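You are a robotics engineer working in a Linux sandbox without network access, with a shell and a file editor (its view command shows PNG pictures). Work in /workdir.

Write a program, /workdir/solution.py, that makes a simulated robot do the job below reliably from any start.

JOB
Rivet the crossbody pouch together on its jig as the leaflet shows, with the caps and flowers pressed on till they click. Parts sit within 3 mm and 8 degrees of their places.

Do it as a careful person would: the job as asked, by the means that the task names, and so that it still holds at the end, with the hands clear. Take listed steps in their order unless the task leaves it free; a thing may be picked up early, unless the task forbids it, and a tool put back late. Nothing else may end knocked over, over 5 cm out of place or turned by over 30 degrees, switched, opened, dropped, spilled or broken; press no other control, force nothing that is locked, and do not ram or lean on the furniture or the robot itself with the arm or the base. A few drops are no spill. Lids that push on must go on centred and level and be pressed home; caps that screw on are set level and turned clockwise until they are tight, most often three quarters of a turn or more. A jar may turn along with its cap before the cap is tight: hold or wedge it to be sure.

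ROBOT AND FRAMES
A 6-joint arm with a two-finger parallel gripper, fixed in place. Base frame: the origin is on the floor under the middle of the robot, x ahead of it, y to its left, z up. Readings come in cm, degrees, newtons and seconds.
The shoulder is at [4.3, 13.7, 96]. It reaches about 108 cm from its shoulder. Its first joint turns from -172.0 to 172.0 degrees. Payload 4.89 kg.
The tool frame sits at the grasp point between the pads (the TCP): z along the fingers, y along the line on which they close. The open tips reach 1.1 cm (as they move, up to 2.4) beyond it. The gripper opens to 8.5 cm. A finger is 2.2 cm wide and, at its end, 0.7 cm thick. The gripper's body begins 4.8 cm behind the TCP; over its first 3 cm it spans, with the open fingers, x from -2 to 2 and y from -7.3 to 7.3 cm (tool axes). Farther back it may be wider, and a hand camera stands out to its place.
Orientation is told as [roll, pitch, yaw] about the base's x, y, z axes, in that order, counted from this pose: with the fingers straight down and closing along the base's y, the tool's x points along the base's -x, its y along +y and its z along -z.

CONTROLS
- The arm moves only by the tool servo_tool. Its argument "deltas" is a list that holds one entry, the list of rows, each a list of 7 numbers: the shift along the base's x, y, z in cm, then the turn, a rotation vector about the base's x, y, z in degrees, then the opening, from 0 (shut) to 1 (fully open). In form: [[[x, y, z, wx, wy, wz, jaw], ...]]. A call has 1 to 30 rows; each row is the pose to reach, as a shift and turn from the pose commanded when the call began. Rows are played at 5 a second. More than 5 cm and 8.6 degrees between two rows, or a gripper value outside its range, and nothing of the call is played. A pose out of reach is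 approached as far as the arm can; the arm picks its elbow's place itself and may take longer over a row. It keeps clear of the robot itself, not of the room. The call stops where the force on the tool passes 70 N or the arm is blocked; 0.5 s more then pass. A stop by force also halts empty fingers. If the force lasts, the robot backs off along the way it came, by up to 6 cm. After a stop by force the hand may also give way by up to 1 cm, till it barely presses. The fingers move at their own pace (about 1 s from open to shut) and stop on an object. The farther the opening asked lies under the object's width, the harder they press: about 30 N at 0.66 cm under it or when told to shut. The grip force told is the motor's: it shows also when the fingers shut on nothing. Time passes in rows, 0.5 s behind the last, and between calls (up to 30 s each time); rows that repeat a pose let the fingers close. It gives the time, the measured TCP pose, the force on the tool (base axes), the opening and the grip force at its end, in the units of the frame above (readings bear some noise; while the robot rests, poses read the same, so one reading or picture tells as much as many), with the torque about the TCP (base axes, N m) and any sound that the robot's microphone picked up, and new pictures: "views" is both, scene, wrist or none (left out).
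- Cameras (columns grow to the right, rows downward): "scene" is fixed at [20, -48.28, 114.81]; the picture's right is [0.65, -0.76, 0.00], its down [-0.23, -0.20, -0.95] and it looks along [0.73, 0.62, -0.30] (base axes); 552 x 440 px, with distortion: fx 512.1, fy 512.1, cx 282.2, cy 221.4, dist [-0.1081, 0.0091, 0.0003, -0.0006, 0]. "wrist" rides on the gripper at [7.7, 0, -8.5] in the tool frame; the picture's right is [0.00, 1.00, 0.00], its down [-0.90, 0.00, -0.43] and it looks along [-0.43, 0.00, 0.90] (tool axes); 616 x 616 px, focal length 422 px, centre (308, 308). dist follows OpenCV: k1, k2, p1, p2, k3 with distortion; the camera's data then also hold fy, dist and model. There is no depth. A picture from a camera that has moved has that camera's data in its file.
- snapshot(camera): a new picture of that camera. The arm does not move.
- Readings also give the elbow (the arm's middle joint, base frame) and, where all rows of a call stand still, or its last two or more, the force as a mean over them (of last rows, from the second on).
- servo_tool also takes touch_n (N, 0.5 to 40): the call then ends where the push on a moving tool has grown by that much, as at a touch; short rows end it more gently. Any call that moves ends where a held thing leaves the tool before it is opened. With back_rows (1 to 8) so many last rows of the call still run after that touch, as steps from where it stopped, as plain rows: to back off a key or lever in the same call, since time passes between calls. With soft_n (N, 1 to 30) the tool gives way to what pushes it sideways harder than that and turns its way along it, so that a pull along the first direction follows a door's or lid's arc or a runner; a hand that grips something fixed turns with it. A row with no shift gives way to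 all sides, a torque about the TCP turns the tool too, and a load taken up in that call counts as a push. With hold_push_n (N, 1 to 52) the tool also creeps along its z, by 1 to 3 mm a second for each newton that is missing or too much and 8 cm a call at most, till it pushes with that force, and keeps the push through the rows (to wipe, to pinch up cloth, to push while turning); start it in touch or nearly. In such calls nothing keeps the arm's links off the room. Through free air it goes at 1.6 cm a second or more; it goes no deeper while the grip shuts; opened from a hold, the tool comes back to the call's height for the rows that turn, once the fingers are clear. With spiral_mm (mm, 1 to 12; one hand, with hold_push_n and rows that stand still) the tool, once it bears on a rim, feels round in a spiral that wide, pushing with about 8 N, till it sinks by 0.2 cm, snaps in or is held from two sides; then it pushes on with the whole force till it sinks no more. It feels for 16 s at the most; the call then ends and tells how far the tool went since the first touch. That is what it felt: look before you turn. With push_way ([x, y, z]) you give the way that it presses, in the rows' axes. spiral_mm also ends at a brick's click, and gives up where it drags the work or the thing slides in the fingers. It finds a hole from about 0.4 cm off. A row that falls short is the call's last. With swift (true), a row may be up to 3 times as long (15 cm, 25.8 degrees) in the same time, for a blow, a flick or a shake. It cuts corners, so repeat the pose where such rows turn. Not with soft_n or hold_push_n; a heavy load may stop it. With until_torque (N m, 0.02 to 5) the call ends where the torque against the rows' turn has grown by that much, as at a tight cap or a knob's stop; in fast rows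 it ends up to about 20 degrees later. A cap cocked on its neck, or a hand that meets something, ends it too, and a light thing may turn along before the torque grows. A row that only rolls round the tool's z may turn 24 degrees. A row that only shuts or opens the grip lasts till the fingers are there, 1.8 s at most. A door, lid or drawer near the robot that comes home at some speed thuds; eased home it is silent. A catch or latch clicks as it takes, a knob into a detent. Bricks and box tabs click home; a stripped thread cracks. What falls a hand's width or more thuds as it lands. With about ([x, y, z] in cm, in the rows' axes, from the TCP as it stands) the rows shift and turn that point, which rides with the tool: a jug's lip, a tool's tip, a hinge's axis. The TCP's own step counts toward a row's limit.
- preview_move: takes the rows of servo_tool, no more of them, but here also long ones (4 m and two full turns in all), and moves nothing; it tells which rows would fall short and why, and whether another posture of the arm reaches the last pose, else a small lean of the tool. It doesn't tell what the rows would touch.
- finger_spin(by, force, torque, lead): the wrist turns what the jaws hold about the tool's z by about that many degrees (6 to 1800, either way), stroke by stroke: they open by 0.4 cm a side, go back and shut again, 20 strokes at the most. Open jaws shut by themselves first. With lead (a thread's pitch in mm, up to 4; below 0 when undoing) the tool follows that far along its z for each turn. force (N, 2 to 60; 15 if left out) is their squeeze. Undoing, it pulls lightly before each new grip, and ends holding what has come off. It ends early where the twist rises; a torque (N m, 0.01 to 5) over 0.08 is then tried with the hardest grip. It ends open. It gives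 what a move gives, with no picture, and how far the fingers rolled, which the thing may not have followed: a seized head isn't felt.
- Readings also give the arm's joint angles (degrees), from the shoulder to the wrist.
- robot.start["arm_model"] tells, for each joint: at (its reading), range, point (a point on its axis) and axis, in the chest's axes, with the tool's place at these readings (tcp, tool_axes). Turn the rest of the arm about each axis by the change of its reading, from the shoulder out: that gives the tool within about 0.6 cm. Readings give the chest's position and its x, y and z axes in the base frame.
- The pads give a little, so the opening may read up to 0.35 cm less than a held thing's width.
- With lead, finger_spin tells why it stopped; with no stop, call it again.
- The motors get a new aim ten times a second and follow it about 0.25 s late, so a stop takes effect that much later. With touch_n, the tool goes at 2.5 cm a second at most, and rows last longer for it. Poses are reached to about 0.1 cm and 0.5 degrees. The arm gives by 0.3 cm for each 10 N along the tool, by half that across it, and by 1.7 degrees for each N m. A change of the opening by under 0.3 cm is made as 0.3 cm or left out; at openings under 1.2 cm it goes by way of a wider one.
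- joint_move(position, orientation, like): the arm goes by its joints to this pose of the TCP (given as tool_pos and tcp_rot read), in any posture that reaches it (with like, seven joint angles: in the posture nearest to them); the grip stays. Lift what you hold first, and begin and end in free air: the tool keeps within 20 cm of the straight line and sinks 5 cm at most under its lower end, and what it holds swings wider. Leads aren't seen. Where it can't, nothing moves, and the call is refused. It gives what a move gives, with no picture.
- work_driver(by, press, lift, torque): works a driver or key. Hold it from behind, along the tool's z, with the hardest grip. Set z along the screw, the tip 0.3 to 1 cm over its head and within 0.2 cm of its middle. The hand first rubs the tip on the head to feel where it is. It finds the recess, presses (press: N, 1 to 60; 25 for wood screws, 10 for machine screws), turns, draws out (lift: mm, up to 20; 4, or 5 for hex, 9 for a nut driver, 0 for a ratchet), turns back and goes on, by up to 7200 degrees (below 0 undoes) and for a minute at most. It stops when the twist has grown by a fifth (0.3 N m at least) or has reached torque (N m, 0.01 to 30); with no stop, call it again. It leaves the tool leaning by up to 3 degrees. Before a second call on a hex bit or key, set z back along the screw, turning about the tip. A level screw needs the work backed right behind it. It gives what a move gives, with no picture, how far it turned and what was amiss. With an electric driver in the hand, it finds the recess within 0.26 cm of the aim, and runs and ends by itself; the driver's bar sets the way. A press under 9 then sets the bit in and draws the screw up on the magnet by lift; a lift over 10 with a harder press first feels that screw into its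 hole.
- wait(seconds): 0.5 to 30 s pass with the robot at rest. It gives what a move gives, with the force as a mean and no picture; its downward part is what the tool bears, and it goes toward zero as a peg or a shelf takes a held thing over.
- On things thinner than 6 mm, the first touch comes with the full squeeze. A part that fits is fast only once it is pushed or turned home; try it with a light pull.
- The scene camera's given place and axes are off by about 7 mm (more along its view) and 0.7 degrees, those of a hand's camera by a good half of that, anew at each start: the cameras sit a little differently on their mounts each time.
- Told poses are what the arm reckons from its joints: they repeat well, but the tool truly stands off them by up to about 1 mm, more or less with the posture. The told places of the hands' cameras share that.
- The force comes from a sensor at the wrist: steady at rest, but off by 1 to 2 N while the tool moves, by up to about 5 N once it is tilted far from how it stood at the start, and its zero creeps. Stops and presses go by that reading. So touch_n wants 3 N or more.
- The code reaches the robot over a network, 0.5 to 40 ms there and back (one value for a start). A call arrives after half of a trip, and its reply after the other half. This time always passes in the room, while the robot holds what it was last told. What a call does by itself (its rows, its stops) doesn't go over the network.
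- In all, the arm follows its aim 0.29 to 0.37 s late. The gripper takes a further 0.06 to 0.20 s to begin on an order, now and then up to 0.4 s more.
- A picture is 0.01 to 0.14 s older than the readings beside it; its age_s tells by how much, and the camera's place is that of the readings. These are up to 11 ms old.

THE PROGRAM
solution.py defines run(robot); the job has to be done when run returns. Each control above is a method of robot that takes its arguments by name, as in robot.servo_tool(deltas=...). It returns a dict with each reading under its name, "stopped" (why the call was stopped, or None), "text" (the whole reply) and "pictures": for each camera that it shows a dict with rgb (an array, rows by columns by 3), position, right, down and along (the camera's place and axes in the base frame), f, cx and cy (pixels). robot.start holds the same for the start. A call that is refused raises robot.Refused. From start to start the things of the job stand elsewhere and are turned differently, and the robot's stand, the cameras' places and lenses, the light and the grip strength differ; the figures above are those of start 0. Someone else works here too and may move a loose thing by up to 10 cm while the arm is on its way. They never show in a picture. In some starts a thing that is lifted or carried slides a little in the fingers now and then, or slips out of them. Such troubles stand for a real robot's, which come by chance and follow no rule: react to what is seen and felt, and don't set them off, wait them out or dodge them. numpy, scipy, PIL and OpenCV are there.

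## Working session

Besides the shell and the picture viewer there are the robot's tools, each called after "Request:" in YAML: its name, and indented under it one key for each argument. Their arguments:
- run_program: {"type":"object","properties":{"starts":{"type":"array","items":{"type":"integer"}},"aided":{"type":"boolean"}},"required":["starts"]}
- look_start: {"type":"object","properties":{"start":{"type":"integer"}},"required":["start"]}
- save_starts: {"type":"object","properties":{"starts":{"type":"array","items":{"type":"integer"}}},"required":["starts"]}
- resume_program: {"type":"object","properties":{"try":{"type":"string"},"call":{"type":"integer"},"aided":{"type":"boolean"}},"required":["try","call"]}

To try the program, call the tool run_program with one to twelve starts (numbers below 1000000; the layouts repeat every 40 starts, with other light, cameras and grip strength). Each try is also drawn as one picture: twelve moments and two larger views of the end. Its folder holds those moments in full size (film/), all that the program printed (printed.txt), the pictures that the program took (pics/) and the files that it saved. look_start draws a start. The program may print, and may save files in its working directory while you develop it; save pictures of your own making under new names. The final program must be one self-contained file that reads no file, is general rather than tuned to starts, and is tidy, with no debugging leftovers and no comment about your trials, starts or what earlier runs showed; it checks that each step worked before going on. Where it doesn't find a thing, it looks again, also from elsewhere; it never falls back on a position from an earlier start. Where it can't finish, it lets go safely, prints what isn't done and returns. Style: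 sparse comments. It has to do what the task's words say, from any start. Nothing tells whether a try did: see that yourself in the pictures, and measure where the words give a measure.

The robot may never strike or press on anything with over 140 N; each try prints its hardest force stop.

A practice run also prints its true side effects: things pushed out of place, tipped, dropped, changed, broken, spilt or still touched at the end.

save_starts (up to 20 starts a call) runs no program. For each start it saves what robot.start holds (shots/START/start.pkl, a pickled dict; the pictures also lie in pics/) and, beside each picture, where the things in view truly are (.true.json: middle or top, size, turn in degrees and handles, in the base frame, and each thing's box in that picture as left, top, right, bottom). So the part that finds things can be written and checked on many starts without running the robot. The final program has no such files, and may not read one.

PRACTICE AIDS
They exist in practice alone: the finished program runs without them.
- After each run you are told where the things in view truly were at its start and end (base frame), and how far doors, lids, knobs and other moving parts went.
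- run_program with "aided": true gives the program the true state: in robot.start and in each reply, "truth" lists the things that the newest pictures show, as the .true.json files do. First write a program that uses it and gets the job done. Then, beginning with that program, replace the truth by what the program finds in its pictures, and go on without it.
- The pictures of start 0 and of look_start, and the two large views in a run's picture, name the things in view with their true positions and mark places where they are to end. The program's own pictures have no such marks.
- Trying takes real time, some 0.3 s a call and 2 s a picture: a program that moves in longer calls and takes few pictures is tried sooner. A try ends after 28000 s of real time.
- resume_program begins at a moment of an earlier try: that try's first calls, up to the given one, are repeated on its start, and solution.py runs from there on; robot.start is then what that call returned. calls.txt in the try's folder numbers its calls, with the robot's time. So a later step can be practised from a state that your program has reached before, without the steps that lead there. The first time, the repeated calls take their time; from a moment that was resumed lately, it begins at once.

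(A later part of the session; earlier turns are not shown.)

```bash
        print("  tips", lean, arm.tool.t - goal.t, arm.force)  #DEV
        clicked = self.push(27)
        arm.move(arm.aim.raised(2.0), step=0.8)
        return clicked

    def sitting(self, view, part, seat):
        """The pose of a part that is seen to sit on its seat, or None."""
        spread = {POST: (0.2, 0.2, 0.02, 8, 8, 0.1), CAP: (0.2, 0.2, 0.05, 3, 3, 0.1)}.get(part, (0.2, 0.2, 0.1, 2, 2, 4))
        found = fit(view, part, seat, spread, 0.3)
        log_fit("after", found, seat)  #DEV
        off = found.pose.t - seat.t
        sits = (self.seen_well(found) and np.hypot(*off[:2]) < 0.25 and abs(off[2]) < 0.18
                and found.pose.slant < (1.3 if part in PANELS else 6.5) and abs(wrap(found.pose.yaw - seat.yaw)) < 5.5)
        if not sits: print("BAD", f"v{_n[0]}", part.name, off, found.pose.slant, wrap(found.pose.yaw - seat.yaw), found.shares[:2])  #DEV
        return found.pose if sits else None

    def confirm(self, part, seat, view):
        return self.sitting(view, part, seat) or self.sitting(self.look_at(seat(part.middle), 18 if part in PANELS else 11, slope=40), part, seat)

    def audit(self):
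        """Makes sure that the posts and tabs that nothing holds yet are still in place."""
        done = [step.part for step in self.steps if step.done]
        open_steps = [s for s in self.steps if s.done and (s.part is POST and BACK not in done or s.part is TAB and done.count(CAP) < 2)]
        self.unsure = False
        if open_steps:
            view = self.look_at(np.mean([s.seat.t for s in open_steps], axis=0), 15, slope=36)
            for step in open_steps:
                if not self.confirm(step.part, step.seat, view):
                    step.done = False
                    self.look_again(step.part, step.seat.t)

    def attempt(self, step):
        part = step.part
        found = self.find(part, step.seat.t)
        under = found.place + 0.7 * (found.pose(np.vstack(part.pieces)) - found.place)
        relief = self.relief([(f.part, f.pose) for f in self.loose if f is not found and f.part in PANELS])
        if not found.examined and np.abs(relief(under) - self.mat_level).max() > 0.05:
            self.examine(family_of(part), found.place)
            return
        self.loose.remove(found)
        if not self.take(found, step.seat):
            return
        held, seat = self.carry(step)
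        self.lower(step, held, seat)
        snaps = part is CAP or part in STUDS
        step.done = part is CAP and self.push(17)
        self.let_go()
        pose = step.done or self.confirm(part, seat.raised(step.rest * snaps), self.view())
        step.done = bool(step.done or pose and (not snaps or self.press(part, pose)))
        if not step.done:
            self.unsure = True
            self.look_again(part, seat(part.middle))

    def recover(self):
        """Sets down what the fingers hold, or looks for what they have lost."""
        self.unsure = True
        if self.load:
            part, grip, held = self.load
            put = self.arm.held_width and self.parking(part, grip, held)
            if put:
                self.park(put)
            else:
                spot = (self.arm.tool * held)(part.middle)
                self.release()
                self.look_again(part, spot)

    def release(self):
        """Sets a held part down where it is, and lifts the hand clear."""
        if self.arm.held_width:
            self.arm.held_width = None
            self.arm.move(self.arm.aim.raised(-6.0), step=0.4, touch_n=4)
            self.arm.grip(self.load[1].gape)
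        self.arm.move(self.arm.aim.raised(3.0), step=1.0)

    def work(self):
        if not self.jig:  #DEV
            self.locate_jig(); self.steps = list(leaflet(self.jig))  #DEV
        attempts, trouble = collections.Counter(), False
        while not all(step.done for step in self.steps):
            step = next(step for step in self.steps if not step.done)
            attempts[step] += 1
            if attempts[step] > 16:
                raise Unfinished(f"the {step.name} would not go into its place")
            if not trouble: log_state(self)  #DEV
            try:
                if trouble:
                    self.recover()
                trouble, self.load = False, None
                if self.unsure and not any(self.over_jig(f) for f in self.loose):
                    self.audit()
                else:
                    self.attempt(step)
                    self.unsure |= step.done and step in (self.steps[5], self.steps[10])
            except Trouble as reason:
                print("TROUBLE", step.name, reason, f"v{_n[0]}", self.jig.inverse()(self.arm.tool.t), self.arm.opening)  #DEV
                trouble = True
        self.look_at(self.jig([8, 0, 0]), 17)


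def run(robot):
    job = Job(robot) if 'RESUME' not in globals() else resume_job(robot)
    try:
        job.work()
    except Unfinished as reason:
        print("Not done:", reason)
E
sed -i 's/^import copy/import collections\nimport copy/' src/a_geom.py
python3 - <<'E'
p='/workdir/dev_tail.py'; s=open(p).read()
s=s.replace("RING, POST_TIP)}","RING, POST_TIP, POCKET_FACE)}").replace('"DROPPED", "GONE", "MISSED", "NO", "BAD", "SLID"','"TROUBLE", "NO", "BAD", "RESCUE"')
s=s.replace('''seated=[(p.name, q.t, q.R) for p, q in job.seated]), open''','''seated=[(p.name, q.t, q.R) for p, q in job.seated],
                  state=_flat({k: v for k, v in vars(job).items() if k != "arm"})), open''')
s=s.replace('in ("Arm", "Step")','in ("Arm", "Step", "Grip")')
open(p,'w').write(s)
p='/workdir/off.py'; s=open(p).read()
s=s.replace("    j.seated=[(P[n],Pose(t,R)) for n,t,R in d['seated']]; j.loose=[]; j.mats={}; j.mount=Pose(*d['mount'])\n","""    j.loose=[]; j.trays={}; j.mount=Pose(*d['mount']); j.steps=list(leaflet(j.jig)) if j.jig else []
    for s_ in j.steps[:len(d['seated'])]: s_.done=True
    if 'state' in d: j.__dict__.update(_rich(d['state']))
""")
open(p,'w').write(s)
E
python3 build.py && cat > /tmp/t1.py <<'E'
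exec(open('/workdir/off.py').read())
import time
for run,n in (('020_start3',8),('020_start3',38),('020_start12',8),('020_start6',55),('020_start6',64),('020_start3',65),('019_start9',40)):
    v=lv(run,n); j=v.job; j.look_at=lambda *a,**k:v; t=time.time()
    if n in (8,38): j.survey(-1 if n==8 else 1); print({k:(j.jig.inverse()(t.t),t.yaw) for k,t in j.trays.items()})
    else: j.note(v)
    print(round(time.time()-t,1),len(j.loose))
E
python3 /tmp/t1.py
```

```text
note v0 [('spo', 4.4, -34.6), ('pfl', 9.6, -16.3), ('yfl', 9.4, -22.3), ('sta', -6.4, -37.2), ('sta', -6.2, -30.2), ('rpo', -6.9, -23.3), ('rpo', -6.8, -19.1), ('rpo', -6.6, -14.9), ('rpo', -2.7, -23.4), ('rpo', -2.6, -19.3), ('rpo', -2.4, -15.1), ('rca', 1.5, -23.6), ('rca', 1.6, -19.4), ('rca', 1.8, -15.2), ('rca', 5.7, -23.7), ('rca', 5.8, -19.6), ('rca', 6.0, -15.4)] odd [('back panel', 5.2, -46.9), ('back panel', 9.1, -7.6), ('back panel', -13.9, -27.4), ('back panel', 8.7, -7.7), ('back panel', 16.1, -54.1)]
{-1: (array([  0.59, -26.96,  -0.88]), -2.0713729858398438)}
0.7 17
note v0 [('bpa', 0.9, 33.9), ('tpo', 0.7, 19.9)] odd [('back panel', -11.1, 37.4), ('back panel', 6.5, 8.7), ('back panel', 8.2, 22.1), ('back panel', 12.6, 51.4), ('back panel', 6.5, 9.0), ('back panel', 16.8, 4.9)]
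{1: (array([ 1.112, 26.896, -0.88 ]), -1.29071044921875)}
0.3 2
note v0 [('spo', 6.3, -36.3), ('pfl', 10.5, -17.7), ('yfl', 10.6, -23.7), ('rpo', -5.8, -17.2), ('rpo', -5.7, -25.6), ('rpo', -5.8, -21.4), ('sta', -4.6, -32.5), ('sta', -4.4, -39.5), ('rpo', -1.6, -17.1), ('rpo', -1.5, -25.5), ('rpo', -1.6, -21.3), ('rca', 2.7, -25.4), ('rca', 2.7, -21.2), ('rca', 2.6, -17.0), ('rca', 6.9, -25.4), ('rca', 6.9, -21.2), ('rca', 6.8, -17.0)] odd [('back panel', 9.4, -7.6), ('back panel', 0.4, -45.9), ('back panel', 3.0, -37.0), ('back panel', 9.7, -7.5)]
{-1: (array([  2.056, -28.859,  -0.88 ]), 1.1176731586456299)}
0.7 17Traceback (most recent call last):
  File "/tmp/t1.py", line 6, in <module>
    else: j.note(v)
          ~~~~~~^^^
  File "<string>", line 863, in note
  File "<string>", line 577, in find_parts
  File "<string>", line 324, in sample
cv2.error: OpenCV(4.12.0) /io/opencv/modules/imgproc/src/imgwarp.cpp:1713: error: (-215:Assertion failed) dst.cols < SHRT_MAX && dst.rows < SHRT_MAX && src.cols < SHRT_MAX && src.rows < SHRT_MAX in function 'remap'
```

```bash
cd /workdir && ls && wc -l src/*.py && cat build.py && cat dev_tail.py
```

```text
an0.py
an1.py
an2.py
an3.py
an4.py
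an5.py
an6.py
build.py
dev_tail.py
lib0.py
lib1.py
mont.py
off.py
pics
reach.py
runs
shots
solution.py
src
src_v1
src_v2
st.py
start0
tools_list.py
   72 src/a_geom.py
  166 src/b_shapes.py
  213 src/c_vision.py
  156 src/d_find.py
  111 src/e_arm.py
  212 src/f_look.py
  360 src/g_job.py
 1290 total
import glob,sys,base64
src=''.join(open(f).read() for f in sorted(glob.glob('/workdir/src/*.py')))
if 'final' in sys.argv:
    src=''.join(l for l in src.splitlines(True) if '#DEV' not in l).replace(" if 'RESUME' not in globals() else resume_job(robot)","")
else:
    src+=open('/workdir/dev_tail.py').read()
    for a in sys.argv[1:]:
        if ':' in a:
            r,c=a.split(':'); f=glob.glob(f'/workdir/runs/{r}*/state{int(c):03d}.pkl')[0]
            src+='RESUME = %r\n'%base64.b64encode(open(f,'rb').read())
        else: src+=open(a).read()
compile(src,'s','exec'); open('/workdir/solution.py','w').write(src)


import pickle as _pk, os as _os
np.set_printoptions(precision=2, suppress=True, linewidth=200)
_n = [0]
import builtins as _bi
def print(*a, **k):
    if _os.path.exists("/workdir/src") and "OFFLINE" in globals(): return _bi.print(*a, **k)
    with open("log.txt", "a") as f: _bi.print(*a, file=f)
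    if str(a[0]).startswith(("Not done", "Done", "TROUBLE", "NO", "BAD", "RESCUE")): _bi.print(*a)
_calls = [0]
def log_view(job, view):
    _n[0] += 1
    pic = {k: v for k, v in view.picture.items() if k != "rgb"}
    ok, png = cv2.imencode(".png", np.asarray(view.picture["rgb"]))
    _pk.dump(dict(pic=pic, png=png, tool=(view.tool.t, view.tool.R), mount=(job.mount.t, job.mount.R), opening=view.opening,
                  balance=job.balance, jig=job.jig and (job.jig.t, job.jig.R), seated=[(p.name, q.t, q.R) for p, q in job.seated],
                  state=_flat({k: v for k, v in vars(job).items() if k != "arm"})), open(f"v{_n[0]:03d}.pkl", "wb"))
def log_call(arm, pose):
    r = arm.reply
    extra = [l for l in r["text"].split("\n") if not l.startswith(("time", "tool_pos", "tcp_rot", "contact_f", "mean f", "moment", "gripper_w", "grasp_f", "joint a", "elbow", "joints allow", "chest", "pictures"))]
    if extra:
        print("   !", r["time"], [e[:110] for e in extra], arm.force)
def log_fit(tag, f, ref):
    print(f"{tag} v{_n[0]} {f.part.name}", f.pose.t, "d", f.pose(f.part.centre) - ref(f.part.centre), turn_of(f.pose.R @ ref.R.T), f.shares[:3], f.counts[:3])


import base64 as _b64, io as _io
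_KEEP = {p.name: p for p in (POST, CAP, TAB, YELLOW, PINK, BACK, TALL, SHORT, RING, POST_TIP, POCKET_FACE)}
def _flat(o):
    if isinstance(o, Part): return ("@part", o.name)
    if isinstance(o, (Pose, Fit)) or type(o).__name__ in ("Arm", "Step", "Grip"): return ("@obj", type(o).__name__, {k: _flat(v) for k, v in vars(o).items() if k not in ("robot", "reply")})
    if isinstance(o, View): return None
    if isinstance(o, dict): return ("@dict", [(_flat(k), _flat(v)) for k, v in o.items()])
    if isinstance(o, (list, tuple)): return ("@" + type(o).__name__, [_flat(v) for v in o])
    return o
def _rich(o):
    if not isinstance(o, tuple): return o
    if o[0] == "@part": return _KEEP[o[1]]
    if o[0] == "@obj":
        c = globals()[o[1]]; x = c.__new__(c); x.__dict__.update({k: _rich(v) for k, v in o[2].items()}); return x
    if o[0] == "@dict": return {_rich(k): _rich(v) for k, v in o[1]}
    return (list if o[0] == "@list" else tuple)(_rich(v) for v in o[1])
class _Counting:
    def __init__(self, robot): self._r = robot
    def __getattr__(self, k):
        f = getattr(self._r, k)
        if k in ("start", "Refused"): return f
        def g(**kw):
            _calls[0] += 1
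            return f(**kw)
        return g
def log_state(job):
    _pk.dump(dict(state=_flat(vars(job)), calls=_calls[0], n=_n[0]), open(f"state{_calls[0]:03d}.pkl", "wb"))
    print(f"== step {len(job.seated)} call {_calls[0]} t {job.arm.reply['time']}")
def resume_job(robot):
    d = _pk.loads(_b64.b64decode(RESUME)); job = Job.__new__(Job); job.__dict__.update(_rich(d["state"]))
    job.arm.robot = robot; job.arm.read(robot.start); _calls[0] = d["calls"]; _n[0] = d["n"]
    return job
_run = run
def run(robot):
    _run(_Counting(robot))
```

```bash
cd /workdir && cat src/a_geom.py src/b_shapes.py src/c_vision.py
```

```text
"""Rivets the crossbody pouch together on its jig, in the leaflet's order. Units: cm, degrees, N."""
import collections
import copy
import functools
import itertools

import cv2
import numpy as np
from scipy.optimize import least_squares
from scipy.spatial.transform import Rotation

UP = np.array([0.0, 0.0, 1.0])
TOOL_DOWN = np.diag([-1.0, 1.0, -1.0])


def turn(vector):
    return Rotation.from_rotvec(np.array(vector, float), degrees=True).as_matrix()


def turn_of(matrix):
    return Rotation.from_matrix(matrix).as_rotvec(degrees=True)


def wrap(angle, period=360.0):
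    return (angle + period / 2) % period - period / 2


def heading(vector):
    return float(np.degrees(np.arctan2(vector[1], vector[0])))


def apart(a, b):
    return float(np.hypot(a[0] - b[0], a[1] - b[1]))


def leaning(yaw, lean):
    """Tool axes with the fingertips swung out from straight down by lean, toward yaw."""
    return turn([0, 0, yaw]) @ turn([0, -lean, 0]) @ TOOL_DOWN


class Pose:
    def __init__(self, t=(0, 0, 0), R=None, yaw=0.0):
        self.t = np.array(t, float)
        self.R = turn([0, 0, yaw]) if R is None else R

    def __call__(self, points):
        return np.asarray(points, float) @ self.R.T + self.t

    def __mul__(self, other):
        return Pose(self(other.t), self.R @ other.R)

    def inverse(self):
        return Pose(-self.R.T @ self.t, self.R.T)

    def shifted(self, by):
        return Pose(self.t + by, self.R)

    def raised(self, by):
        return self.shifted(UP * by)

    def turned(self, R, about):
        return Pose(R @ (self.t - about) + about, R @ self.R)

    @property
    def yaw(self):
        return heading(self.R[:, 0])

    @property
    def slant(self):
        return float(np.degrees(np.arccos(np.clip(self.R[2, 2], -1, 1))))


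# Shapes are unions of convex point sets. The jig's x runs from its near sockets to the far ones.

def circle(radius, z, centre=(0, 0), n=24):
    a = np.linspace(0, 2 * np.pi, n, endpoint=False)
    return np.c_[centre[0] + radius * np.cos(a), centre[1] + radius * np.sin(a), np.full(n, z)]


def lathe(profile, centre=(0, 0)):
    return np.vstack([circle(r, z, centre) for r, z in profile])


def box(xs, ys, zs):
    return np.array(list(itertools.product(xs, ys, zs)), float)


def prism(outline, *heights):
    return np.vstack([np.c_[outline[:, :2], np.full(len(outline), z)] for z in heights])


def rounded(x0, x1, half, near, far):
    """Outline of a rectangle whose near and far corners are rounded by these radii."""
    a = np.radians(np.linspace(0, 90, 7))
    side = np.vstack([np.c_[x0 + near * (1 - np.cos(a)), half - near * (1 - np.sin(a))],
                      np.c_[x1 - far * (1 - np.cos(a)), half - far * (1 - np.sin(a))]])
    return np.vstack([side, side * [1, -1]])


class Edge:
    """An outline across which a colour measure drops. With through, it is seen through a hole."""

    def __init__(self, measure, pieces, cover=(), through=False):
        self.measure, self.pieces, self.cover, self.through = measure, list(pieces), list(cover), through


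class Part:
    def __init__(self, name, edges, centre, radius, height):
        self.name, self.edges = name, edges
        self.centre, self.radius, self.height = np.array(centre, float), radius, height
        self.pieces = self.proud = [piece for edge in edges for piece in edge.pieces]
        self.holes = np.zeros((1, 3))
        self.middle = self.centre

    def squashed(self, ratio):
        edges = [Edge(e.measure, *([p * [1, ratio, 1] for p in group] for group in (e.pieces, e.cover))) for e in self.edges]
        return Part(self.name, edges, self.centre, self.radius, self.height)


SOCKETS = [np.array([u, v, 0.0]) for u in (13.5, 9.5, 0.0) for v in (4.4, -4.4)]
SOCKET_DEPTH = 0.3
RING_RADIUS = 0.78
SHEET = 0.23
CAP_SEAT = 0.77
MAT_UNDER_JIG = 0.88
TABLE_UNDER_JIG = 1.38
REST_CENTRE = np.array([13.5, 7.6, 0.5])
JIG_SOLIDS = [box((-2.8, 20.2), (-9.9, 9.9), (0,))] + [solid * [1, side, 1] for side in (1, -1) for solid in (
    box((11.8, 15.2), (5.35, 9.85), (0.5,)), box((11.8, 15.2), (5.35, 6.3), (0.85,)))]
MAT_SIZE = (20.35, 28.4)
TRAY_SOLIDS = [box((-11, 11), (-15, 15), (0,))] + [solid * [side, side, 1] for side in (1, -1) for solid in (
    box((10.15, 11), (-15, 15), (0.8,)), box((-11, 11), (14.15, 15), (0.8,)))]

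RING = Part("socket ring", [Edge("pink", [circle(0.86, 0, n=36)]), Edge("-pink", [circle(0.72, 0, n=36)])], (0, 0, 0), 0.9, 0)
POST_HEAD = lathe([(0.45, 0.0), (0.605, 0.13), (0.605, 0.24)])
POST_STEM = lathe([(0.247, 0.23), (0.247, 1.45), (0.147, 1.66)])
POST = Part("rivet post", [Edge("yellow", [POST_HEAD, POST_STEM])], (0, 0, 0.8), 0.6, 1.66)
POST_TIP = Part("post's tip", [Edge("yellow", [lathe([(0.247, 1.0), (0.247, 1.45), (0.147, 1.66)])], [circle(0.3, 0.95)])],
                (0, 0, 1.4), 0.25, 1.66)
CAP_BODY = lathe([(0.585, 0.02), (0.585, 0.71), (0.53, 0.82), (0.35, 0.92), (0.1, 0.95)])
CAP = Part("rivet cap", [Edge("yellow", [CAP_BODY])], (0, 0, 0.45), 0.6, 0.95)

PETALS = [lathe([(0.535, 0.4), (0.535, 0.81)], c) for c in circle(1.045, 0, n=12)[1::2]]
BUTTON = lathe([(0.58, 0.81), (0.58, 1.1)])
FLOWER_BODY = PETALS + [lathe([(0.95, 0.4), (0.95, 0.81)])]
YELLOW = Part("yellow flower", [Edge("yellow", FLOWER_BODY, [BUTTON])], (0, 0, 0.7), 1.55, 1.17)
PINK = Part("pink flower", [Edge("pink", FLOWER_BODY, [BUTTON])], (0, 0, 0.7), 1.55, 1.17)
STUDS = {YELLOW: np.array([4.7, -1.9, SHEET]), PINK: np.array([2.9, 1.6, SHEET])}
STUD_HEIGHT = 0.5

# A tab's x runs from its hole to its ring.
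TAB_STRAP = prism(rounded(-0.83, 3.3, 0.89, 0.2, 0.0), 0, SHEET)
TAB_FOLD = np.vstack([box((2.85 - half, 2.85 + half), (-0.89, 0.89), (z,))
                      for half, z in ((0.48, 0.0), (0.48, 0.7), (0.39, 0.91), (0.18, 1.0))])
RING_PATH = np.array([(2.85, 1.25, 0.5)] + [(3.48 + 1.27 * np.sin(a), 1.25 * np.cos(a), 0.5)
                                           for a in np.linspace(0, np.pi, 9)] + [(2.85, -1.25, 0.5)])
RING_WIRE = 0.185 * np.vstack([circle(np.cos(a), np.sin(a), n=8) for a in np.radians([-75, -35, 0, 35, 75])])
TAB_RING = [np.vstack([a + RING_WIRE, b + RING_WIRE])
            for a, b in zip(RING_PATH, np.roll(RING_PATH, -1, axis=0))]
TAB_HOLE = [circle(0.35, 0), circle(0.35, SHEET)]
TAB = Part("strap tab", [Edge("-light", [TAB_STRAP, TAB_FOLD], TAB_RING[:-1]),
                         Edge("yellow", TAB_RING[:-1], [TAB_FOLD, TAB_RING[-1]]),
                         Edge("light", TAB_HOLE, through=True)], (2.05, 0, 0.3), 3.0, 1.05)


def panel(name, length, knob, corner):
    holes = [s for s in SOCKETS if s[0] < length]
    knob_body = lathe([(0.75, SHEET), (0.79, 0.45), (0.79, 1.16), (0.65, 1.34)], (knob, 0))
    bores = [[circle(0.34, 0, h), circle(0.34, SHEET, h)] for h in holes]
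    face = prism(rounded(0.11, length - 1.01, 4.19, 0.0, max(corner - 1.0, 0.0)), SHEET)
    rim = prism(rounded(-0.9, length, 5.2, 0.8, corner), 0, SHEET)
    edges = [Edge("white", [face], [knob_body] + [b[1] for b in bores]), Edge("-light", [rim], [knob_body]),
             Edge("tan", [knob_body])] + [Edge("light", b, [face], through=True) for b in bores]
    part = Part(name, edges, (knob, 0, 0.7), 0.8, 1.33)
    part.length, part.holes, part.proud, part.middle = length, np.array(holes), [knob_body], face.mean(axis=0)
    return part


BACK = panel("back panel", 18.3, 16.3, 4.05)
TALL = panel("tall pocket", 14.5, 12.1, 0.0)
SHORT = panel("short pocket", 10.5, 8.1, 0.0)
PANELS = [BACK, TALL, SHORT]
POCKET_FACE = Part("pocket's face", SHORT.edges[:1], SHORT.middle, 0, 0)
FAMILIES = (PANELS, [PINK], [YELLOW], [POST, CAP, TAB])


def family_of(part):
    return next(family for family in FAMILIES if part in family)


FULL_OPENING = 8.5
PAD_HALF = 1.1


def tip_reach(opening):
    """How far the fingertips stand beyond the tool's centre point."""
    return float(np.sqrt(5.7 ** 2 - (opening / 2 - 0.65) ** 2) - 3.3)


def finger_shapes(opening):
    y, z = opening / 2, tip_reach(opening)
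    pad = box((-PAD_HALF, PAD_HALF), (y, y + 0.65), (z - 3.8, z))
    back = np.vstack([box((-0.8, 0.8), (y + 0.3, y + 1.35), (z - 0.55,)),
                      box((-0.8, 0.8), (y + 0.3, y + 1.7), (z - 3.8,))])
    links = np.vstack([box((-1.3, 1.3), (y + 0.1, y + 1.6), (z - 3.8,)), box((-0.8, 0.8), (y + 3.4,), (z - 3.8,)),
                       box((-2.0, 2.0), (0.3, 7.3), (-6.5,))])
    return [piece * [1, side, 1] for piece in (pad, back, links) for side in (1, -1)]


@functools.lru_cache(None)
def finger_points(opening):
    """Points spread over the edges and faces of the fingers."""
    shares = np.linspace(0, 1, 9)[:, None]
    return np.vstack([a + shares * (b - a) for piece in finger_shapes(opening) for a, b in itertools.combinations(piece, 2)])


class Relief:
    """A height map of the bench round the jig."""

    def __init__(self, jig, solids):
        self.corner = jig.t[:2] - (40, 80)
        heights = np.full((1600, 800), jig.t[2] - TABLE_UNDER_JIG, np.float32)
        for solid in sorted(solids + [jig(s) for s in JIG_SOLIDS], key=lambda s: s[:, 2].max()):
            cv2.fillConvexPoly(heights, cv2.convexHull(self.cells(solid)), float(solid[:, 2].max()))
        self.heights = cv2.dilate(heights, np.ones((3, 3)))

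    def cells(self, points):
        return np.int32(np.clip(np.round((points[..., :2] - self.corner) * 10), 0, (799, 1599)))

    def __call__(self, points):
        cells = self.cells(points)
        return self.heights[cells[..., 1], cells[..., 0]]

    def clearance(self, tool, *openings):
        points = tool(np.vstack([finger_points(opening) for opening in openings]))
        return float(np.min(points[:, 2] - self(points)))


class View:
    """A wrist picture, with the camera placed from the tool's pose and the mount."""

    def __init__(self, picture, tool, mount, opening, balance):
        self.picture, self.tool, self.opening = picture, tool, opening
        self.camera = tool * mount
        self.focal = np.array([picture["f"], picture.get("fy", picture["f"])], float)
        self.middle = np.array([picture["cx"], picture["cy"]], float) - 0.5
        rgb = np.asarray(picture["rgb"], np.float32)
        if picture.get("dist") is not None:
            K = np.array([[self.focal[0], 0, self.middle[0]], [0, self.focal[1], self.middle[1]], [0, 0, 1]])
            rgb = cv2.undistort(rgb, K, np.array(picture["dist"], float))
        self.rgb = cv2.GaussianBlur(rgb, (0, 0), 0.7) * np.float32(balance)
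        self.measures = {}

    def local(self, points):
        return (np.asarray(points, float) - self.camera.t) @ self.camera.R

    def project(self, points):
        q = self.local(points)
        return q[..., :2] / np.maximum(q[..., 2:], 0.3) * self.focal + self.middle

    def rays(self, pixels):
        flat = (np.asarray(pixels, float) - self.middle) / self.focal
        return np.concatenate([flat, np.ones_like(flat[..., :1])], axis=-1) @ self.camera.R.T

    def on_plane(self, pixels, z):
        rays = self.rays(pixels)
        return self.camera.t + rays * (z - self.camera.t[2]) / np.minimum(rays[..., 2:], -0.02)

    def scale(self, point):
        return self.focal[0] / max(self.local(point)[2], 1.0)

    def draw(self, pieces, pose):
        mask = np.zeros(self.rgb.shape[:2], np.uint8)
        for piece in pieces:
            hull = cv2.convexHull(np.int32(self.project(pose(piece)) * 16))
            cv2.fillConvexPoly(mask, hull, 1, shift=4)
        return mask

    def free(self):
        hidden = cv2.dilate(self.draw(finger_shapes(self.opening), self.tool), np.ones((5, 5), np.uint8))
        hidden[:2] = hidden[-2:] = hidden[:, :2] = hidden[:, -2:] = 1
        return np.float32(1 - hidden)

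    def without(self, things):
        """The same view with these placed parts blanked out."""
        other = copy.copy(self)
        for part, pose in things:
            other.free = other.free * (1 - cv2.dilate(self.draw(part.proud, pose), np.ones((7, 7), np.uint8)))
        return other

    def brass(self):
        """Where the view is more golden than the ground round about."""
        behind = cv2.morphologyEx(cv2.GaussianBlur(self["gold"], (0, 0), 2.0), cv2.MORPH_OPEN, np.ones((75, 75)))
        return self["gold"] > 0.21 + 0.55 * behind

    def __getitem__(self, name):
        if name.startswith("-"):
            return -self[name[1:]]
        if name not in self.measures:
            r, g, b = cv2.split(self.rgb)
            self.measures[name] = np.float32({
                "gold": lambda: (np.minimum(r, g) - b) / (np.minimum(r, g) + b + 20),
                "yellow": lambda: (np.minimum(r, g) - b) / 150,
                "pink": lambda: (r - g) / 150,
                "tan": lambda: (r - b) / 200,
                "brown": lambda: (r - b) / (r + b + 20),
                "red": lambda: (r - np.maximum(g, b)) / (r + 20),
                "green": lambda: (g - r) / (g + r + 20),
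                "blue": lambda: (b - g) / (b + g + 20),
                "magenta": lambda: (r + b - 2 * g) / (r + g + b + 30),
                "white": lambda: np.minimum(np.minimum(r, g), b) / 255,
                "light": lambda: np.sqrt(g / 255),
            }[name]())
        return self.measures[name]

    @staticmethod
    def sample(image, pixels):
        pixels = np.float32(pixels)
        grid = pixels.reshape(-1, pixels.shape[-2] if pixels.ndim > 2 else 1, 2)
        if not grid.size:
            return np.zeros(pixels.shape[:-1], np.float32)
        return cv2.remap(image, grid, None, cv2.INTER_LINEAR).reshape(pixels.shape[:-1])

    def blobs(self, mask, z, least, most):
        """Connected regions with an area between least and most (cm2), as pixel arrays."""
        count, labels, stats, centres = cv2.connectedComponentsWithStats(np.uint8(mask & (self.free > 0)))
        for i in np.flatnonzero(stats[1:, 4] >= 8) + 1:
            spot = self.on_plane(centres[i], z)
            if least <= stats[i, 4] / self.scale(spot) ** 2 <= most and apart(spot, self.camera.t) < 60:
                x, y, w, h = stats[i, :4]
                yield np.argwhere(labels[y:y + h, x:x + w] == i)[:, ::-1] + [x, y]


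def hull_of(view, pose, piece):
    """Corners (in the piece's frame and in pixels) and outward normals of a piece's silhouette."""
    pixels = view.project(pose(piece))
    order = cv2.convexHull(np.float32(pixels), returnPoints=False)[:, 0]
    corners = pixels[order]
    sides = np.roll(corners, -1, axis=0) - corners
    lengths = np.maximum(np.linalg.norm(sides, axis=1), 1e-6)
    normals = sides[:, ::-1] * [1, -1] / lengths[:, None]
    normals *= np.sign(np.sum(normals * (corners - corners.mean(0))))
    return piece[order], corners, normals, lengths


def outline(view, pose, edge):
    """Visible points of an edge, in the part's frame, with their outward normals in the picture."""
    hulls = [hull_of(view, pose, piece) for piece in edge.pieces + edge.cover]
    points, normals = [np.zeros((0, 3))], [np.zeros((0, 2))]
    for k, (corners, _, outward, lengths) in enumerate(hulls[:len(edge.pieces)]):
        ends = np.cumsum(np.minimum(lengths, 900))
        along = np.arange(0.5, ends[-1], max(1.5, ends[-1] / 500))
        side = np.searchsorted(ends, along)
        share = ((ends[side] - along) / np.minimum(lengths, 900)[side])[:, None]
        spots = corners[side] * share + np.roll(corners, -1, axis=0)[side] * (1 - share)
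        pixels = view.project(pose(spots))
        keep = (view.sample(view.free, pixels) > 0.99) & (view.local(pose(spots))[:, 2] > 1.5)
        for j, (_, others, facing, _) in enumerate(hulls):
            if j != k:
                outside = (pixels @ facing.T - np.sum(others * facing, axis=1)).max(axis=1)
                if j >= len(edge.pieces):
                    keep &= outside > 1.5
                else:
                    keep &= outside < 0.1 if edge.through else outside > 0.2
        points.append(spots[keep])
        normals.append(outward[side][keep])
    return np.vstack(points), np.vstack(normals)


def find_drops(view, measure, pixels, normals, reach):
    """Offset along each normal at which the measure drops most, and by how much."""
    steps = np.arange(-reach - 1.5, reach + 1.51, 0.5)
    profile = view.sample(view[measure], pixels[:, None] + steps[:, None] * normals[:, None])
    drop, steps = profile[:, :-4] - profile[:, 4:], steps[2:-2]
    best = np.argmax(drop[:, 1:-1] * np.exp(-0.4 * (steps[1:-1] / reach) ** 2), axis=1) + 1
    before, at, after = (drop[np.arange(len(best)), best + k] for k in (-1, 0, 1))
    bend = np.maximum(2 * at - before - after, 1e-4)
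    return steps[best] + 0.5 * np.clip(0.5 * (after - before) / bend, -1, 1), at


class Fit:
    def __init__(self, part, pose, shares, counts):
        self.part, self.pose, self.shares, self.counts = part, pose, shares, counts
        self.share = shares[0]
        self.place = pose(part.middle)
        self.examined = False


FLAT = (0.5, 0.5, 0.01, 0.02, 0.02, 8.0)
ROUND = (0.5, 0.5, 0.01, 0.02, 0.02, 0.02)
FREE = (0.6, 0.6, 0.5, 10.0, 10.0, 10.0)


def fit(views, part, guess, spread, reach=0.5, axes=None):
    """Refines a pose on the part's edges. spread is the doubt in it: shifts and turns along axes."""
    views, edges = views if isinstance(views, list) else [views], part.edges
    axes = np.kron(np.eye(2), np.eye(3) if axes is None else axes)
    prior = np.zeros((6 + len(edges),) * 2)
    prior[:6, :6] = axes @ np.diag(1 / np.square(spread)) @ axes.T
    prior[6:, 6:] = np.eye(len(edges)) / 0.3 ** 2
    pose, bias = guess, np.zeros(len(edges))
    widest = float(np.clip(reach * views[0].scale(guess(part.centre)), 3, 30))
    for width in [widest, widest, *np.geomspace(widest, 2.0, 4)[1:]]:
        pivot = pose(part.centre)
        rows, gaps, groups, seen = [], [], [], []
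        for view, (k, edge) in itertools.product(views, enumerate(edges)):
            points, normals = outline(view, pose, edge)
            world = pose(points)
            gap, drop = find_drops(view, edge.measure, view.project(world), normals, round(2 * width) / 2)
            q, n = view.local(world), normals * view.focal
            pull = np.c_[n, -np.sum(n * q[:, :2], axis=1) / q[:, 2]] / q[:, 2:] @ view.camera.R.T
            rows.append(np.c_[pull, np.radians(np.cross(world - pivot, pull)), np.tile(np.eye(len(edges))[k], (len(q), 1))])
            gaps.append(gap - bias[k])
            groups.append(np.full(len(q), k))
            seen.append(np.clip((drop - 0.02) / 0.05, 0, 1))
        rows, gaps, groups, seen = np.vstack(rows), *map(np.concatenate, (gaps, groups, seen))
        off = np.r_[pivot - guess(part.centre), turn_of(pose.R @ guess.R.T), bias]
        step = np.zeros(len(off))
        for soft in np.geomspace(width / 1.5, max(width / 5, 0.5), 5):
            weight = seen / (1 + ((gaps - rows @ step) / soft) ** 2) ** 2
            step = np.linalg.solve(rows.T @ (rows * weight[:, None]) + prior, rows.T @ (weight * gaps) - prior @ off)
        pose, bias = pose.turned(turn(step[3:6]), pivot).shifted(step[:3]), bias + step[6:]
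    good = (np.abs(gaps - rows @ step) < 1.0) & (seen > 0.4)
    counts = np.bincount(groups, minlength=len(edges))
    result = Fit(part, pose, np.bincount(groups, good, len(edges)) / np.maximum(counts, 1), counts)
    result.bias = bias  #DEV
    return result


def find_rings(view, z):
    """Pixels of the middles of the whole red socket rings in a view."""
    r, g, b = cv2.split(view.rgb)
    strength = np.clip(r - np.maximum(g, b) - 8, 0, None)
    mask = cv2.dilate(np.uint8((view["red"] > 0.13) & (view["gold"] < 0.13) & (view["magenta"] > 0.1)), np.ones((3, 3)))
    found = []
    for pixels in view.blobs(mask > 0, z, 0.15, 3.0):
        spots, weight = view.on_plane(pixels, z)[:, :2], strength[pixels[:, 1], pixels[:, 0]] + 1e-3
        root = np.sqrt(weight)
        *centre, rest = np.linalg.lstsq(np.c_[2 * spots, np.ones(len(spots))] * root[:, None],
                                        np.sum(spots ** 2, axis=1) * root, rcond=None)[0]
        radius = np.sqrt(max(rest + np.dot(centre, centre), 0))
        away = spots - centre
        scatter = np.sqrt(np.average((np.linalg.norm(away, axis=1) - radius) ** 2, weights=weight))
        sectors = np.histogram(np.arctan2(away[:, 1], away[:, 0]), 12, (-np.pi, np.pi))[0]
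        if abs(radius / RING_RADIUS - 1) < 0.25 and scatter < 0.12 and np.count_nonzero(sectors) >= 11:
            found.append(view.project([*centre, z]))
    return found
```

```bash
cd /workdir && cat src/d_find.py src/e_arm.py
```

```text
def find_jig(view):
    """The jig's pose from its two lilac rests, borne out by the red rings before them."""
    depth = view.camera.t[2] - 30
    lilac = (view["magenta"] > 0.06) & (view["blue"] > 0.04) & (view["white"] > 0.3)
    rests = [(p.mean(axis=0), len(p)) for p in view.blobs(lilac, depth, 2, 60)]
    best, most = None, 3.5
    for (a, size_a), (b, size_b) in itertools.permutations(rests, 2):
        z = view.camera.t[2] - 30 * 2 * REST_CENTRE[1] / apart(view.on_plane(a, depth), view.on_plane(b, depth))
        left, right = view.on_plane(a, z), view.on_plane(b, z)
        if not all(5 < n / view.scale(p) ** 2 < 18 for n, p in ((size_a, left), (size_b, right))):
            continue
        jig = Pose((left + right) / 2, yaw=heading(left - right) - 90) * Pose(-REST_CENTRE * [1, 0, 1])
        near = np.vstack([circle(r, 0) for r in np.arange(0.3, 1.4, 0.1)])
        redness = [view.sample(view["red"], view.project(jig(s + near))) for s in SOCKETS]
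        rings = sum(np.percentile(r, 93) - np.median(r) > 0.025 for r in redness)
        if rings > most:
            best, most = jig, rings
    return best


def regions(view, family, z):
    """The regions of a view that have the colour and about the size of a family of parts."""
    if family is PANELS:
        masks, areas = [view["white"] > level for level in (0.45, 0.3, 0.6)], (25, 170)
    elif PINK in family:
        masks, areas = [(view["magenta"] > 0.1) & (view["red"] > 0.12)], (2.5, 14)
    else:
        masks, areas = [view.brass], (3.5, 14) if YELLOW in family else (0.4, 4.0)
    for mask in masks:
        yield from view.blobs(cv2.morphologyEx(np.uint8(mask), cv2.MORPH_CLOSE, np.ones((3, 3))) > 0, z, *areas)


def overlap(view, found, pixels):
    """Intersection over union of a fitted silhouette and a region of the picture."""
    region = np.zeros(view.free.shape, np.uint8)
    region[pixels[:, 1], pixels[:, 0]] = 1
    cv2.drawContours(region, cv2.findContours(region, cv2.RETR_EXTERNAL, cv2.CHAIN_APPROX_SIMPLE)[0], -1, 1, -1)
    shape = view.draw(found.part.pieces, found.pose) * np.uint8(view.free)
    return np.count_nonzero(shape & region) / max(np.count_nonzero(shape | region), 1)


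def tab_guesses(view, pixels, z):
    """Searches round a piece of gold ring for the navy strap that belongs to it."""
    ring = np.vstack([RING_PATH[1:-1], (RING_PATH[1:-2] + RING_PATH[2:-1]) / 2])
    strap = box((-0.6, 0.7, 1.4, 2.0, 2.8), (-0.6, 0.6), (SHEET,))
    beside = np.vstack([box((0.0, 1.0), (-1.4, 1.4), (0,)), [(-1.3, 0, 0)]])
    middle = view.on_plane(pixels.mean(axis=0), z + 0.5) - UP * 0.5
    shifts = box(np.arange(-1.2, 1.3, 0.2), np.arange(-1.2, 1.3, 0.2), (0,))
    gold = cv2.GaussianBlur(np.float32(view.brass), (0, 0), 1.0)
    navy = np.float32((view["blue"] > 0.0) & (view["light"] < 0.68))
    best, most = [], 1.0
    for yaw in range(0, 360, 8):
        pose = Pose(middle, yaw=yaw) * Pose((-4.0, 0, 0))
        score = sum(weight * view.sample(image, view.project(pose(points) + shifts[:, None])).mean(axis=1)
                    for weight, image, points in ((1, gold, ring), (1, navy, strap), (-0.3, navy, beside)))
        if score.max() > most:
            best, most = [pose.shifted(shifts[np.argmax(score)])], score.max()
    return best


def panel_guesses(view, part, pixels, z):
    """Tells a panel by the size of its white face; its knob shows which way it lies."""
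    centre, size, angle = cv2.minAreaRect(np.float32(view.on_plane(pixels, z + SHEET)[:, :2]))
    for quarter in range(4):
        length, width = size[quarter % 2], size[1 - quarter % 2]
        if abs(width / 8.4 - 1) < 0.2 and abs(length / (part.length - 1.1) - 1) < 0.2:
            pose = Pose([*centre, z], yaw=angle + 90 * quarter) * Pose((0.45 - part.length / 2, 0, 0))
            knob = view.sample(view["brown"], view.project(pose(part.centre + circle(0.4, 0))))
            if np.mean(knob > 0.2) > 0.15:
                yield pose


def guesses(view, part, pixels, z, anyhow):
    """Poses that a part seen as this region may have; with anyhow, fallen over as well."""
    if part in PANELS:
        return panel_guesses(view, part, pixels, z)
    if part is TAB:
        return tab_guesses(view, pixels, z)
    attitudes = [(0, yaw) for yaw in ((0, 20, -20) if part in STUDS else (0,))]
    if anyhow and part in (POST, CAP):
        attitudes += [(107 if part is POST else 90, yaw) for yaw in range(0, 360, 30)] + [(180, 0)] * (part is CAP)
    middle = view.on_plane(pixels.mean(axis=0), z + 0.5)
    turns = [turn([0, 0, yaw]) @ turn([0, -tip, 0]) for tip, yaw in attitudes]
    return [Pose(middle - R @ UP * 0.5, R) for R in turns]


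def worth(found, sights):
    """How well a fit explains the regions seen; 0 if it does not."""
    if found.part in PANELS:
        marks = found.share - 0.1, found.shares[2] + 0.2
    elif found.part is TAB:
        marks = found.share + 0.22, found.shares[1] + 0.1
    else:
        marks = found.share, np.mean([overlap(view, found, pixels) for view, pixels in sights]) - 0.03
    return sum(marks) if min(marks) > 0.58 else 0


def identify(sights, family, heights):
    """The part of a family that best explains a region, seen in one view or several."""
    views, anyhow = [view for view, _ in sights], len(sights) > 1
    best, most = None, 0
    for part in family:
        if part is TAB and most > 1.5:
            break
        spread = FREE if anyhow else (1.0, 1.0, 0.3, 2.0, 2.0, 5.0) if part in PANELS else ROUND if part in (POST, CAP) else FLAT
        starts = itertools.product(sights, heights) if part is TAB or part in PANELS else [(sights[0], heights[0])]
        for (view, pixels), z in starts:
            for guess in guesses(view, part, pixels, z, anyhow):
                found = fit(views, part, guess, spread, 0.9 if part in PANELS else 0.4)
                if anyhow:
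                    found = fit(views, part, found.pose, spread, 0.3)
                found.worth = worth(found, sights)
                if found.worth > most:
                    best, most = found, found.worth
    return best


def find_parts(view, ground, level):
    """The parts that stand whole in a view, and the odd regions that look like parts but fit none.
    ground gives the height under a point, or None where no part can be."""
    found, odd = [], []
    for family in FAMILIES:
        for pixels in list(regions(view, family, level)):
            z = ground(view.on_plane(pixels.mean(axis=0), level + 0.5))
            z = z and ground(view.on_plane(pixels.mean(axis=0), z + 0.5))
            if z is None or view.sample(view.free, pixels).mean() < 0.5:
                continue
            spot = view.on_plane(pixels.mean(axis=0), z + 0.5)
            if family is PANELS and any(apart(spot, f.place) < 3 for f in found):
                continue
            best = identify([(view, pixels)], family, [z])
            if best:
                found.append(best)
                view = view.without([(best.part, best.pose)])
            else:
                odd.append((family, spot, pixels))
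    return found, [(family, spot) for family, spot, pixels in odd if view.sample(view.free, pixels).mean() > 0.5
                   and not (family is PANELS and any(f.part in PANELS and apart(spot, f.place) < 3 for f in found))]


def find_stray(views, family, spot):
    """A part of a family that lies near a spot in any attitude, from views of several sides."""
    sights = []
    for view in views:
        gaps = [(apart(view.on_plane(p.mean(axis=0), spot[2]), spot), p) for p in regions(view, family, spot[2])]
        near = [(gap, p) for gap, p in gaps if gap < (7 if family is PANELS else 2.5)]
        if near:
            sights.append((view, max(near, key=lambda pair: len(pair[1]) / (1 + pair[0]))[1]))
    if len(sights) < 2:
        return None
    rays = [view.rays(pixels.mean(axis=0)) for view, pixels in sights]
    across = [np.eye(3) - np.outer(ray, ray) / (ray @ ray) for ray in rays]
    middle = np.linalg.solve(sum(across), sum(a @ view.camera.t for a, (view, _) in zip(across, sights)))
    return identify(sights, family, [np.clip(middle[2], spot[2] - 1.5, spot[2] + 2.5) - 0.5, spot[2] - 0.5])


class Unfinished(Exception):
    """The job cannot go on."""


class Trouble(Exception):
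    """Something went amiss that another attempt may put right."""


class Arm:
    """Moves the tool through poses and keeps the newest readings."""

    def __init__(self, robot):
        self.robot, self.clicks, self.held_width = robot, 0, None
        self.read(robot.start)
        self.aim, self.jaw = self.tool, min(self.opening, FULL_OPENING)
        model = robot.start["arm_model"]
        points = np.array(model["point"]) + robot.start["chest position"]
        across, tool_z = np.array(model["axis"][1]), self.tool.R[:, 2]

        def gap(a, b):
            return np.linalg.norm(np.cross(a - b, across))

        self.base = points[0]
        self.stretch = gap(points[3], points[1]) + gap(points[4], points[3])
        self.hand = np.dot(self.tool.t - points[5], tool_z)
        wrist = self.tool.t - self.hand * tool_z
        self.side, self.crank = np.dot(wrist - self.base, across), gap(wrist, points[4])

    def read(self, reply):
        self.reply = reply
        self.tool = Pose(reply["tool_pos"], Rotation.from_euler("xyz", reply["tcp_rot"], degrees=True).as_matrix() @ TOOL_DOWN)
        self.opening = reply["gripper_width"]
        self.force = np.array(reply.get("mean force", reply["contact_force"]), float)
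        self.clicks += any(line.startswith("heard") and ("snap" in line or "click" in line)
                           for line in reply["text"].splitlines())

    def bearing(self, pose):
        """Direction of the arm's plane with the tool at a pose."""
        wrist = pose.t - self.hand * pose.R[:, 2] - self.base
        return heading(wrist) - np.degrees(np.arcsin(np.clip(self.side / np.hypot(*wrist[:2]), -1, 1)))

    def slack(self, pose):
        """How much farther the arm could stretch with the tool at a pose."""
        across = turn([0, 0, self.bearing(pose)])[:, 1]
        crank = np.cross(pose.R[:, 2], across)
        end = pose.t - self.hand * pose.R[:, 2] - self.crank * crank / np.linalg.norm(crank) - self.side * across
        return self.stretch - np.linalg.norm(end - self.base)

    def wrist_turn(self, pose):
        return wrap(heading(pose.R[:, 1]) - 90 - self.bearing(pose))

    def reaches(self, pose, slack=0.4):
        return self.slack(pose) > slack and abs(self.wrist_turn(pose)) < 171

    def drawn_in(self, pose, slack):
        while self.slack(pose) < slack:
            pose = pose.shifted(turn([0, 0, self.bearing(pose)]) @ [-0.1, 0, 0])
        return pose

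    def between(self, a, b, step):
        """Poses from a to b, turning the way round that the wrist allows."""
        swing = self.wrist_turn(b) + self.bearing(b) - self.wrist_turn(a) - self.bearing(a)
        rest = turn_of(turn([0, 0, -swing]) @ b.R @ a.R.T)
        count = int(np.ceil(max(np.linalg.norm(b.t - a.t) / step, (abs(swing) + np.linalg.norm(rest)) / 7.5, 1e-3)))
        return [self.drawn_in(Pose(a.t + (b.t - a.t) * s, turn([0, 0, swing * s]) @ turn(rest * s) @ a.R), 0.05)
                for s in np.arange(1, count + 1) / count]

    def play(self, poses, opening=None, look=False, **options):
        """Plays poses as rows. Returns whether the last one was reached without a stop."""
        self.jaw = self.jaw if opening is None else opening
        for first in range(0, len(poses), 28):
            rows = np.round([[*(p.t - self.aim.t), *turn_of(p.R @ self.aim.R.T), self.jaw / FULL_OPENING]
                             for p in poses[first:first + 28]], 2)
            views = "wrist" if look and first + 28 >= len(poses) else "none"
            self.read(self.robot.servo_tool(deltas=[rows.tolist()], views=views, **options))
            log_call(self, None)  #DEV
            stopped = self.reply["stopped"] or "out of reach" in self.reply["text"]
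            self.aim = self.tool if stopped else Pose(self.aim.t + rows[-1, :3], turn(rows[-1, 3:6]) @ self.aim.R)
            if self.held_width and self.opening < self.held_width - 0.3:
                self.held_width = None
                raise Trouble("the part left the fingers")
            if stopped:
                return False
        return True

    def move(self, *way, step=4.0, **options):
        poses = []
        for pose in way:
            poses += self.between(poses[-1] if poses else self.aim, pose, step)
        reached = self.play(poses + poses[-1:], **options)
        if reached and np.linalg.norm(self.tool.t - self.aim.t) < 0.15:
            drift = turn(0.25 * turn_of(self.tool.R @ self.aim.R.T))
            self.aim = Pose(self.aim.t + 0.25 * (self.tool.t - self.aim.t), drift @ self.aim.R)
        return reached

    def settle(self, pose, points, within):
        """Comes to a pose afresh until these points, which ride with the tool, read as in place."""
        for attempt in range(7):
            miss = self.tool(points) - pose(points)
            if np.hypot(miss[:, 0], miss[:, 1]).max() < within * (1 + attempt / 8) and np.abs(miss[:, 2]).max() < 0.2:
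                return
            aside = pose.shifted(turn([0, 0, 100 * attempt]) @ [0.2, 0.15, 0.1])
            if np.ptp(miss, axis=0).max() > within / 2:
                aside = aside.turned(turn([0, 0, 1.5 * (-1) ** attempt]), aside.t)
            self.move(aside, aside, pose, step=1.0)

    def grip(self, opening):
        self.held_width = None
        self.play([self.aim] * 3, opening)
```

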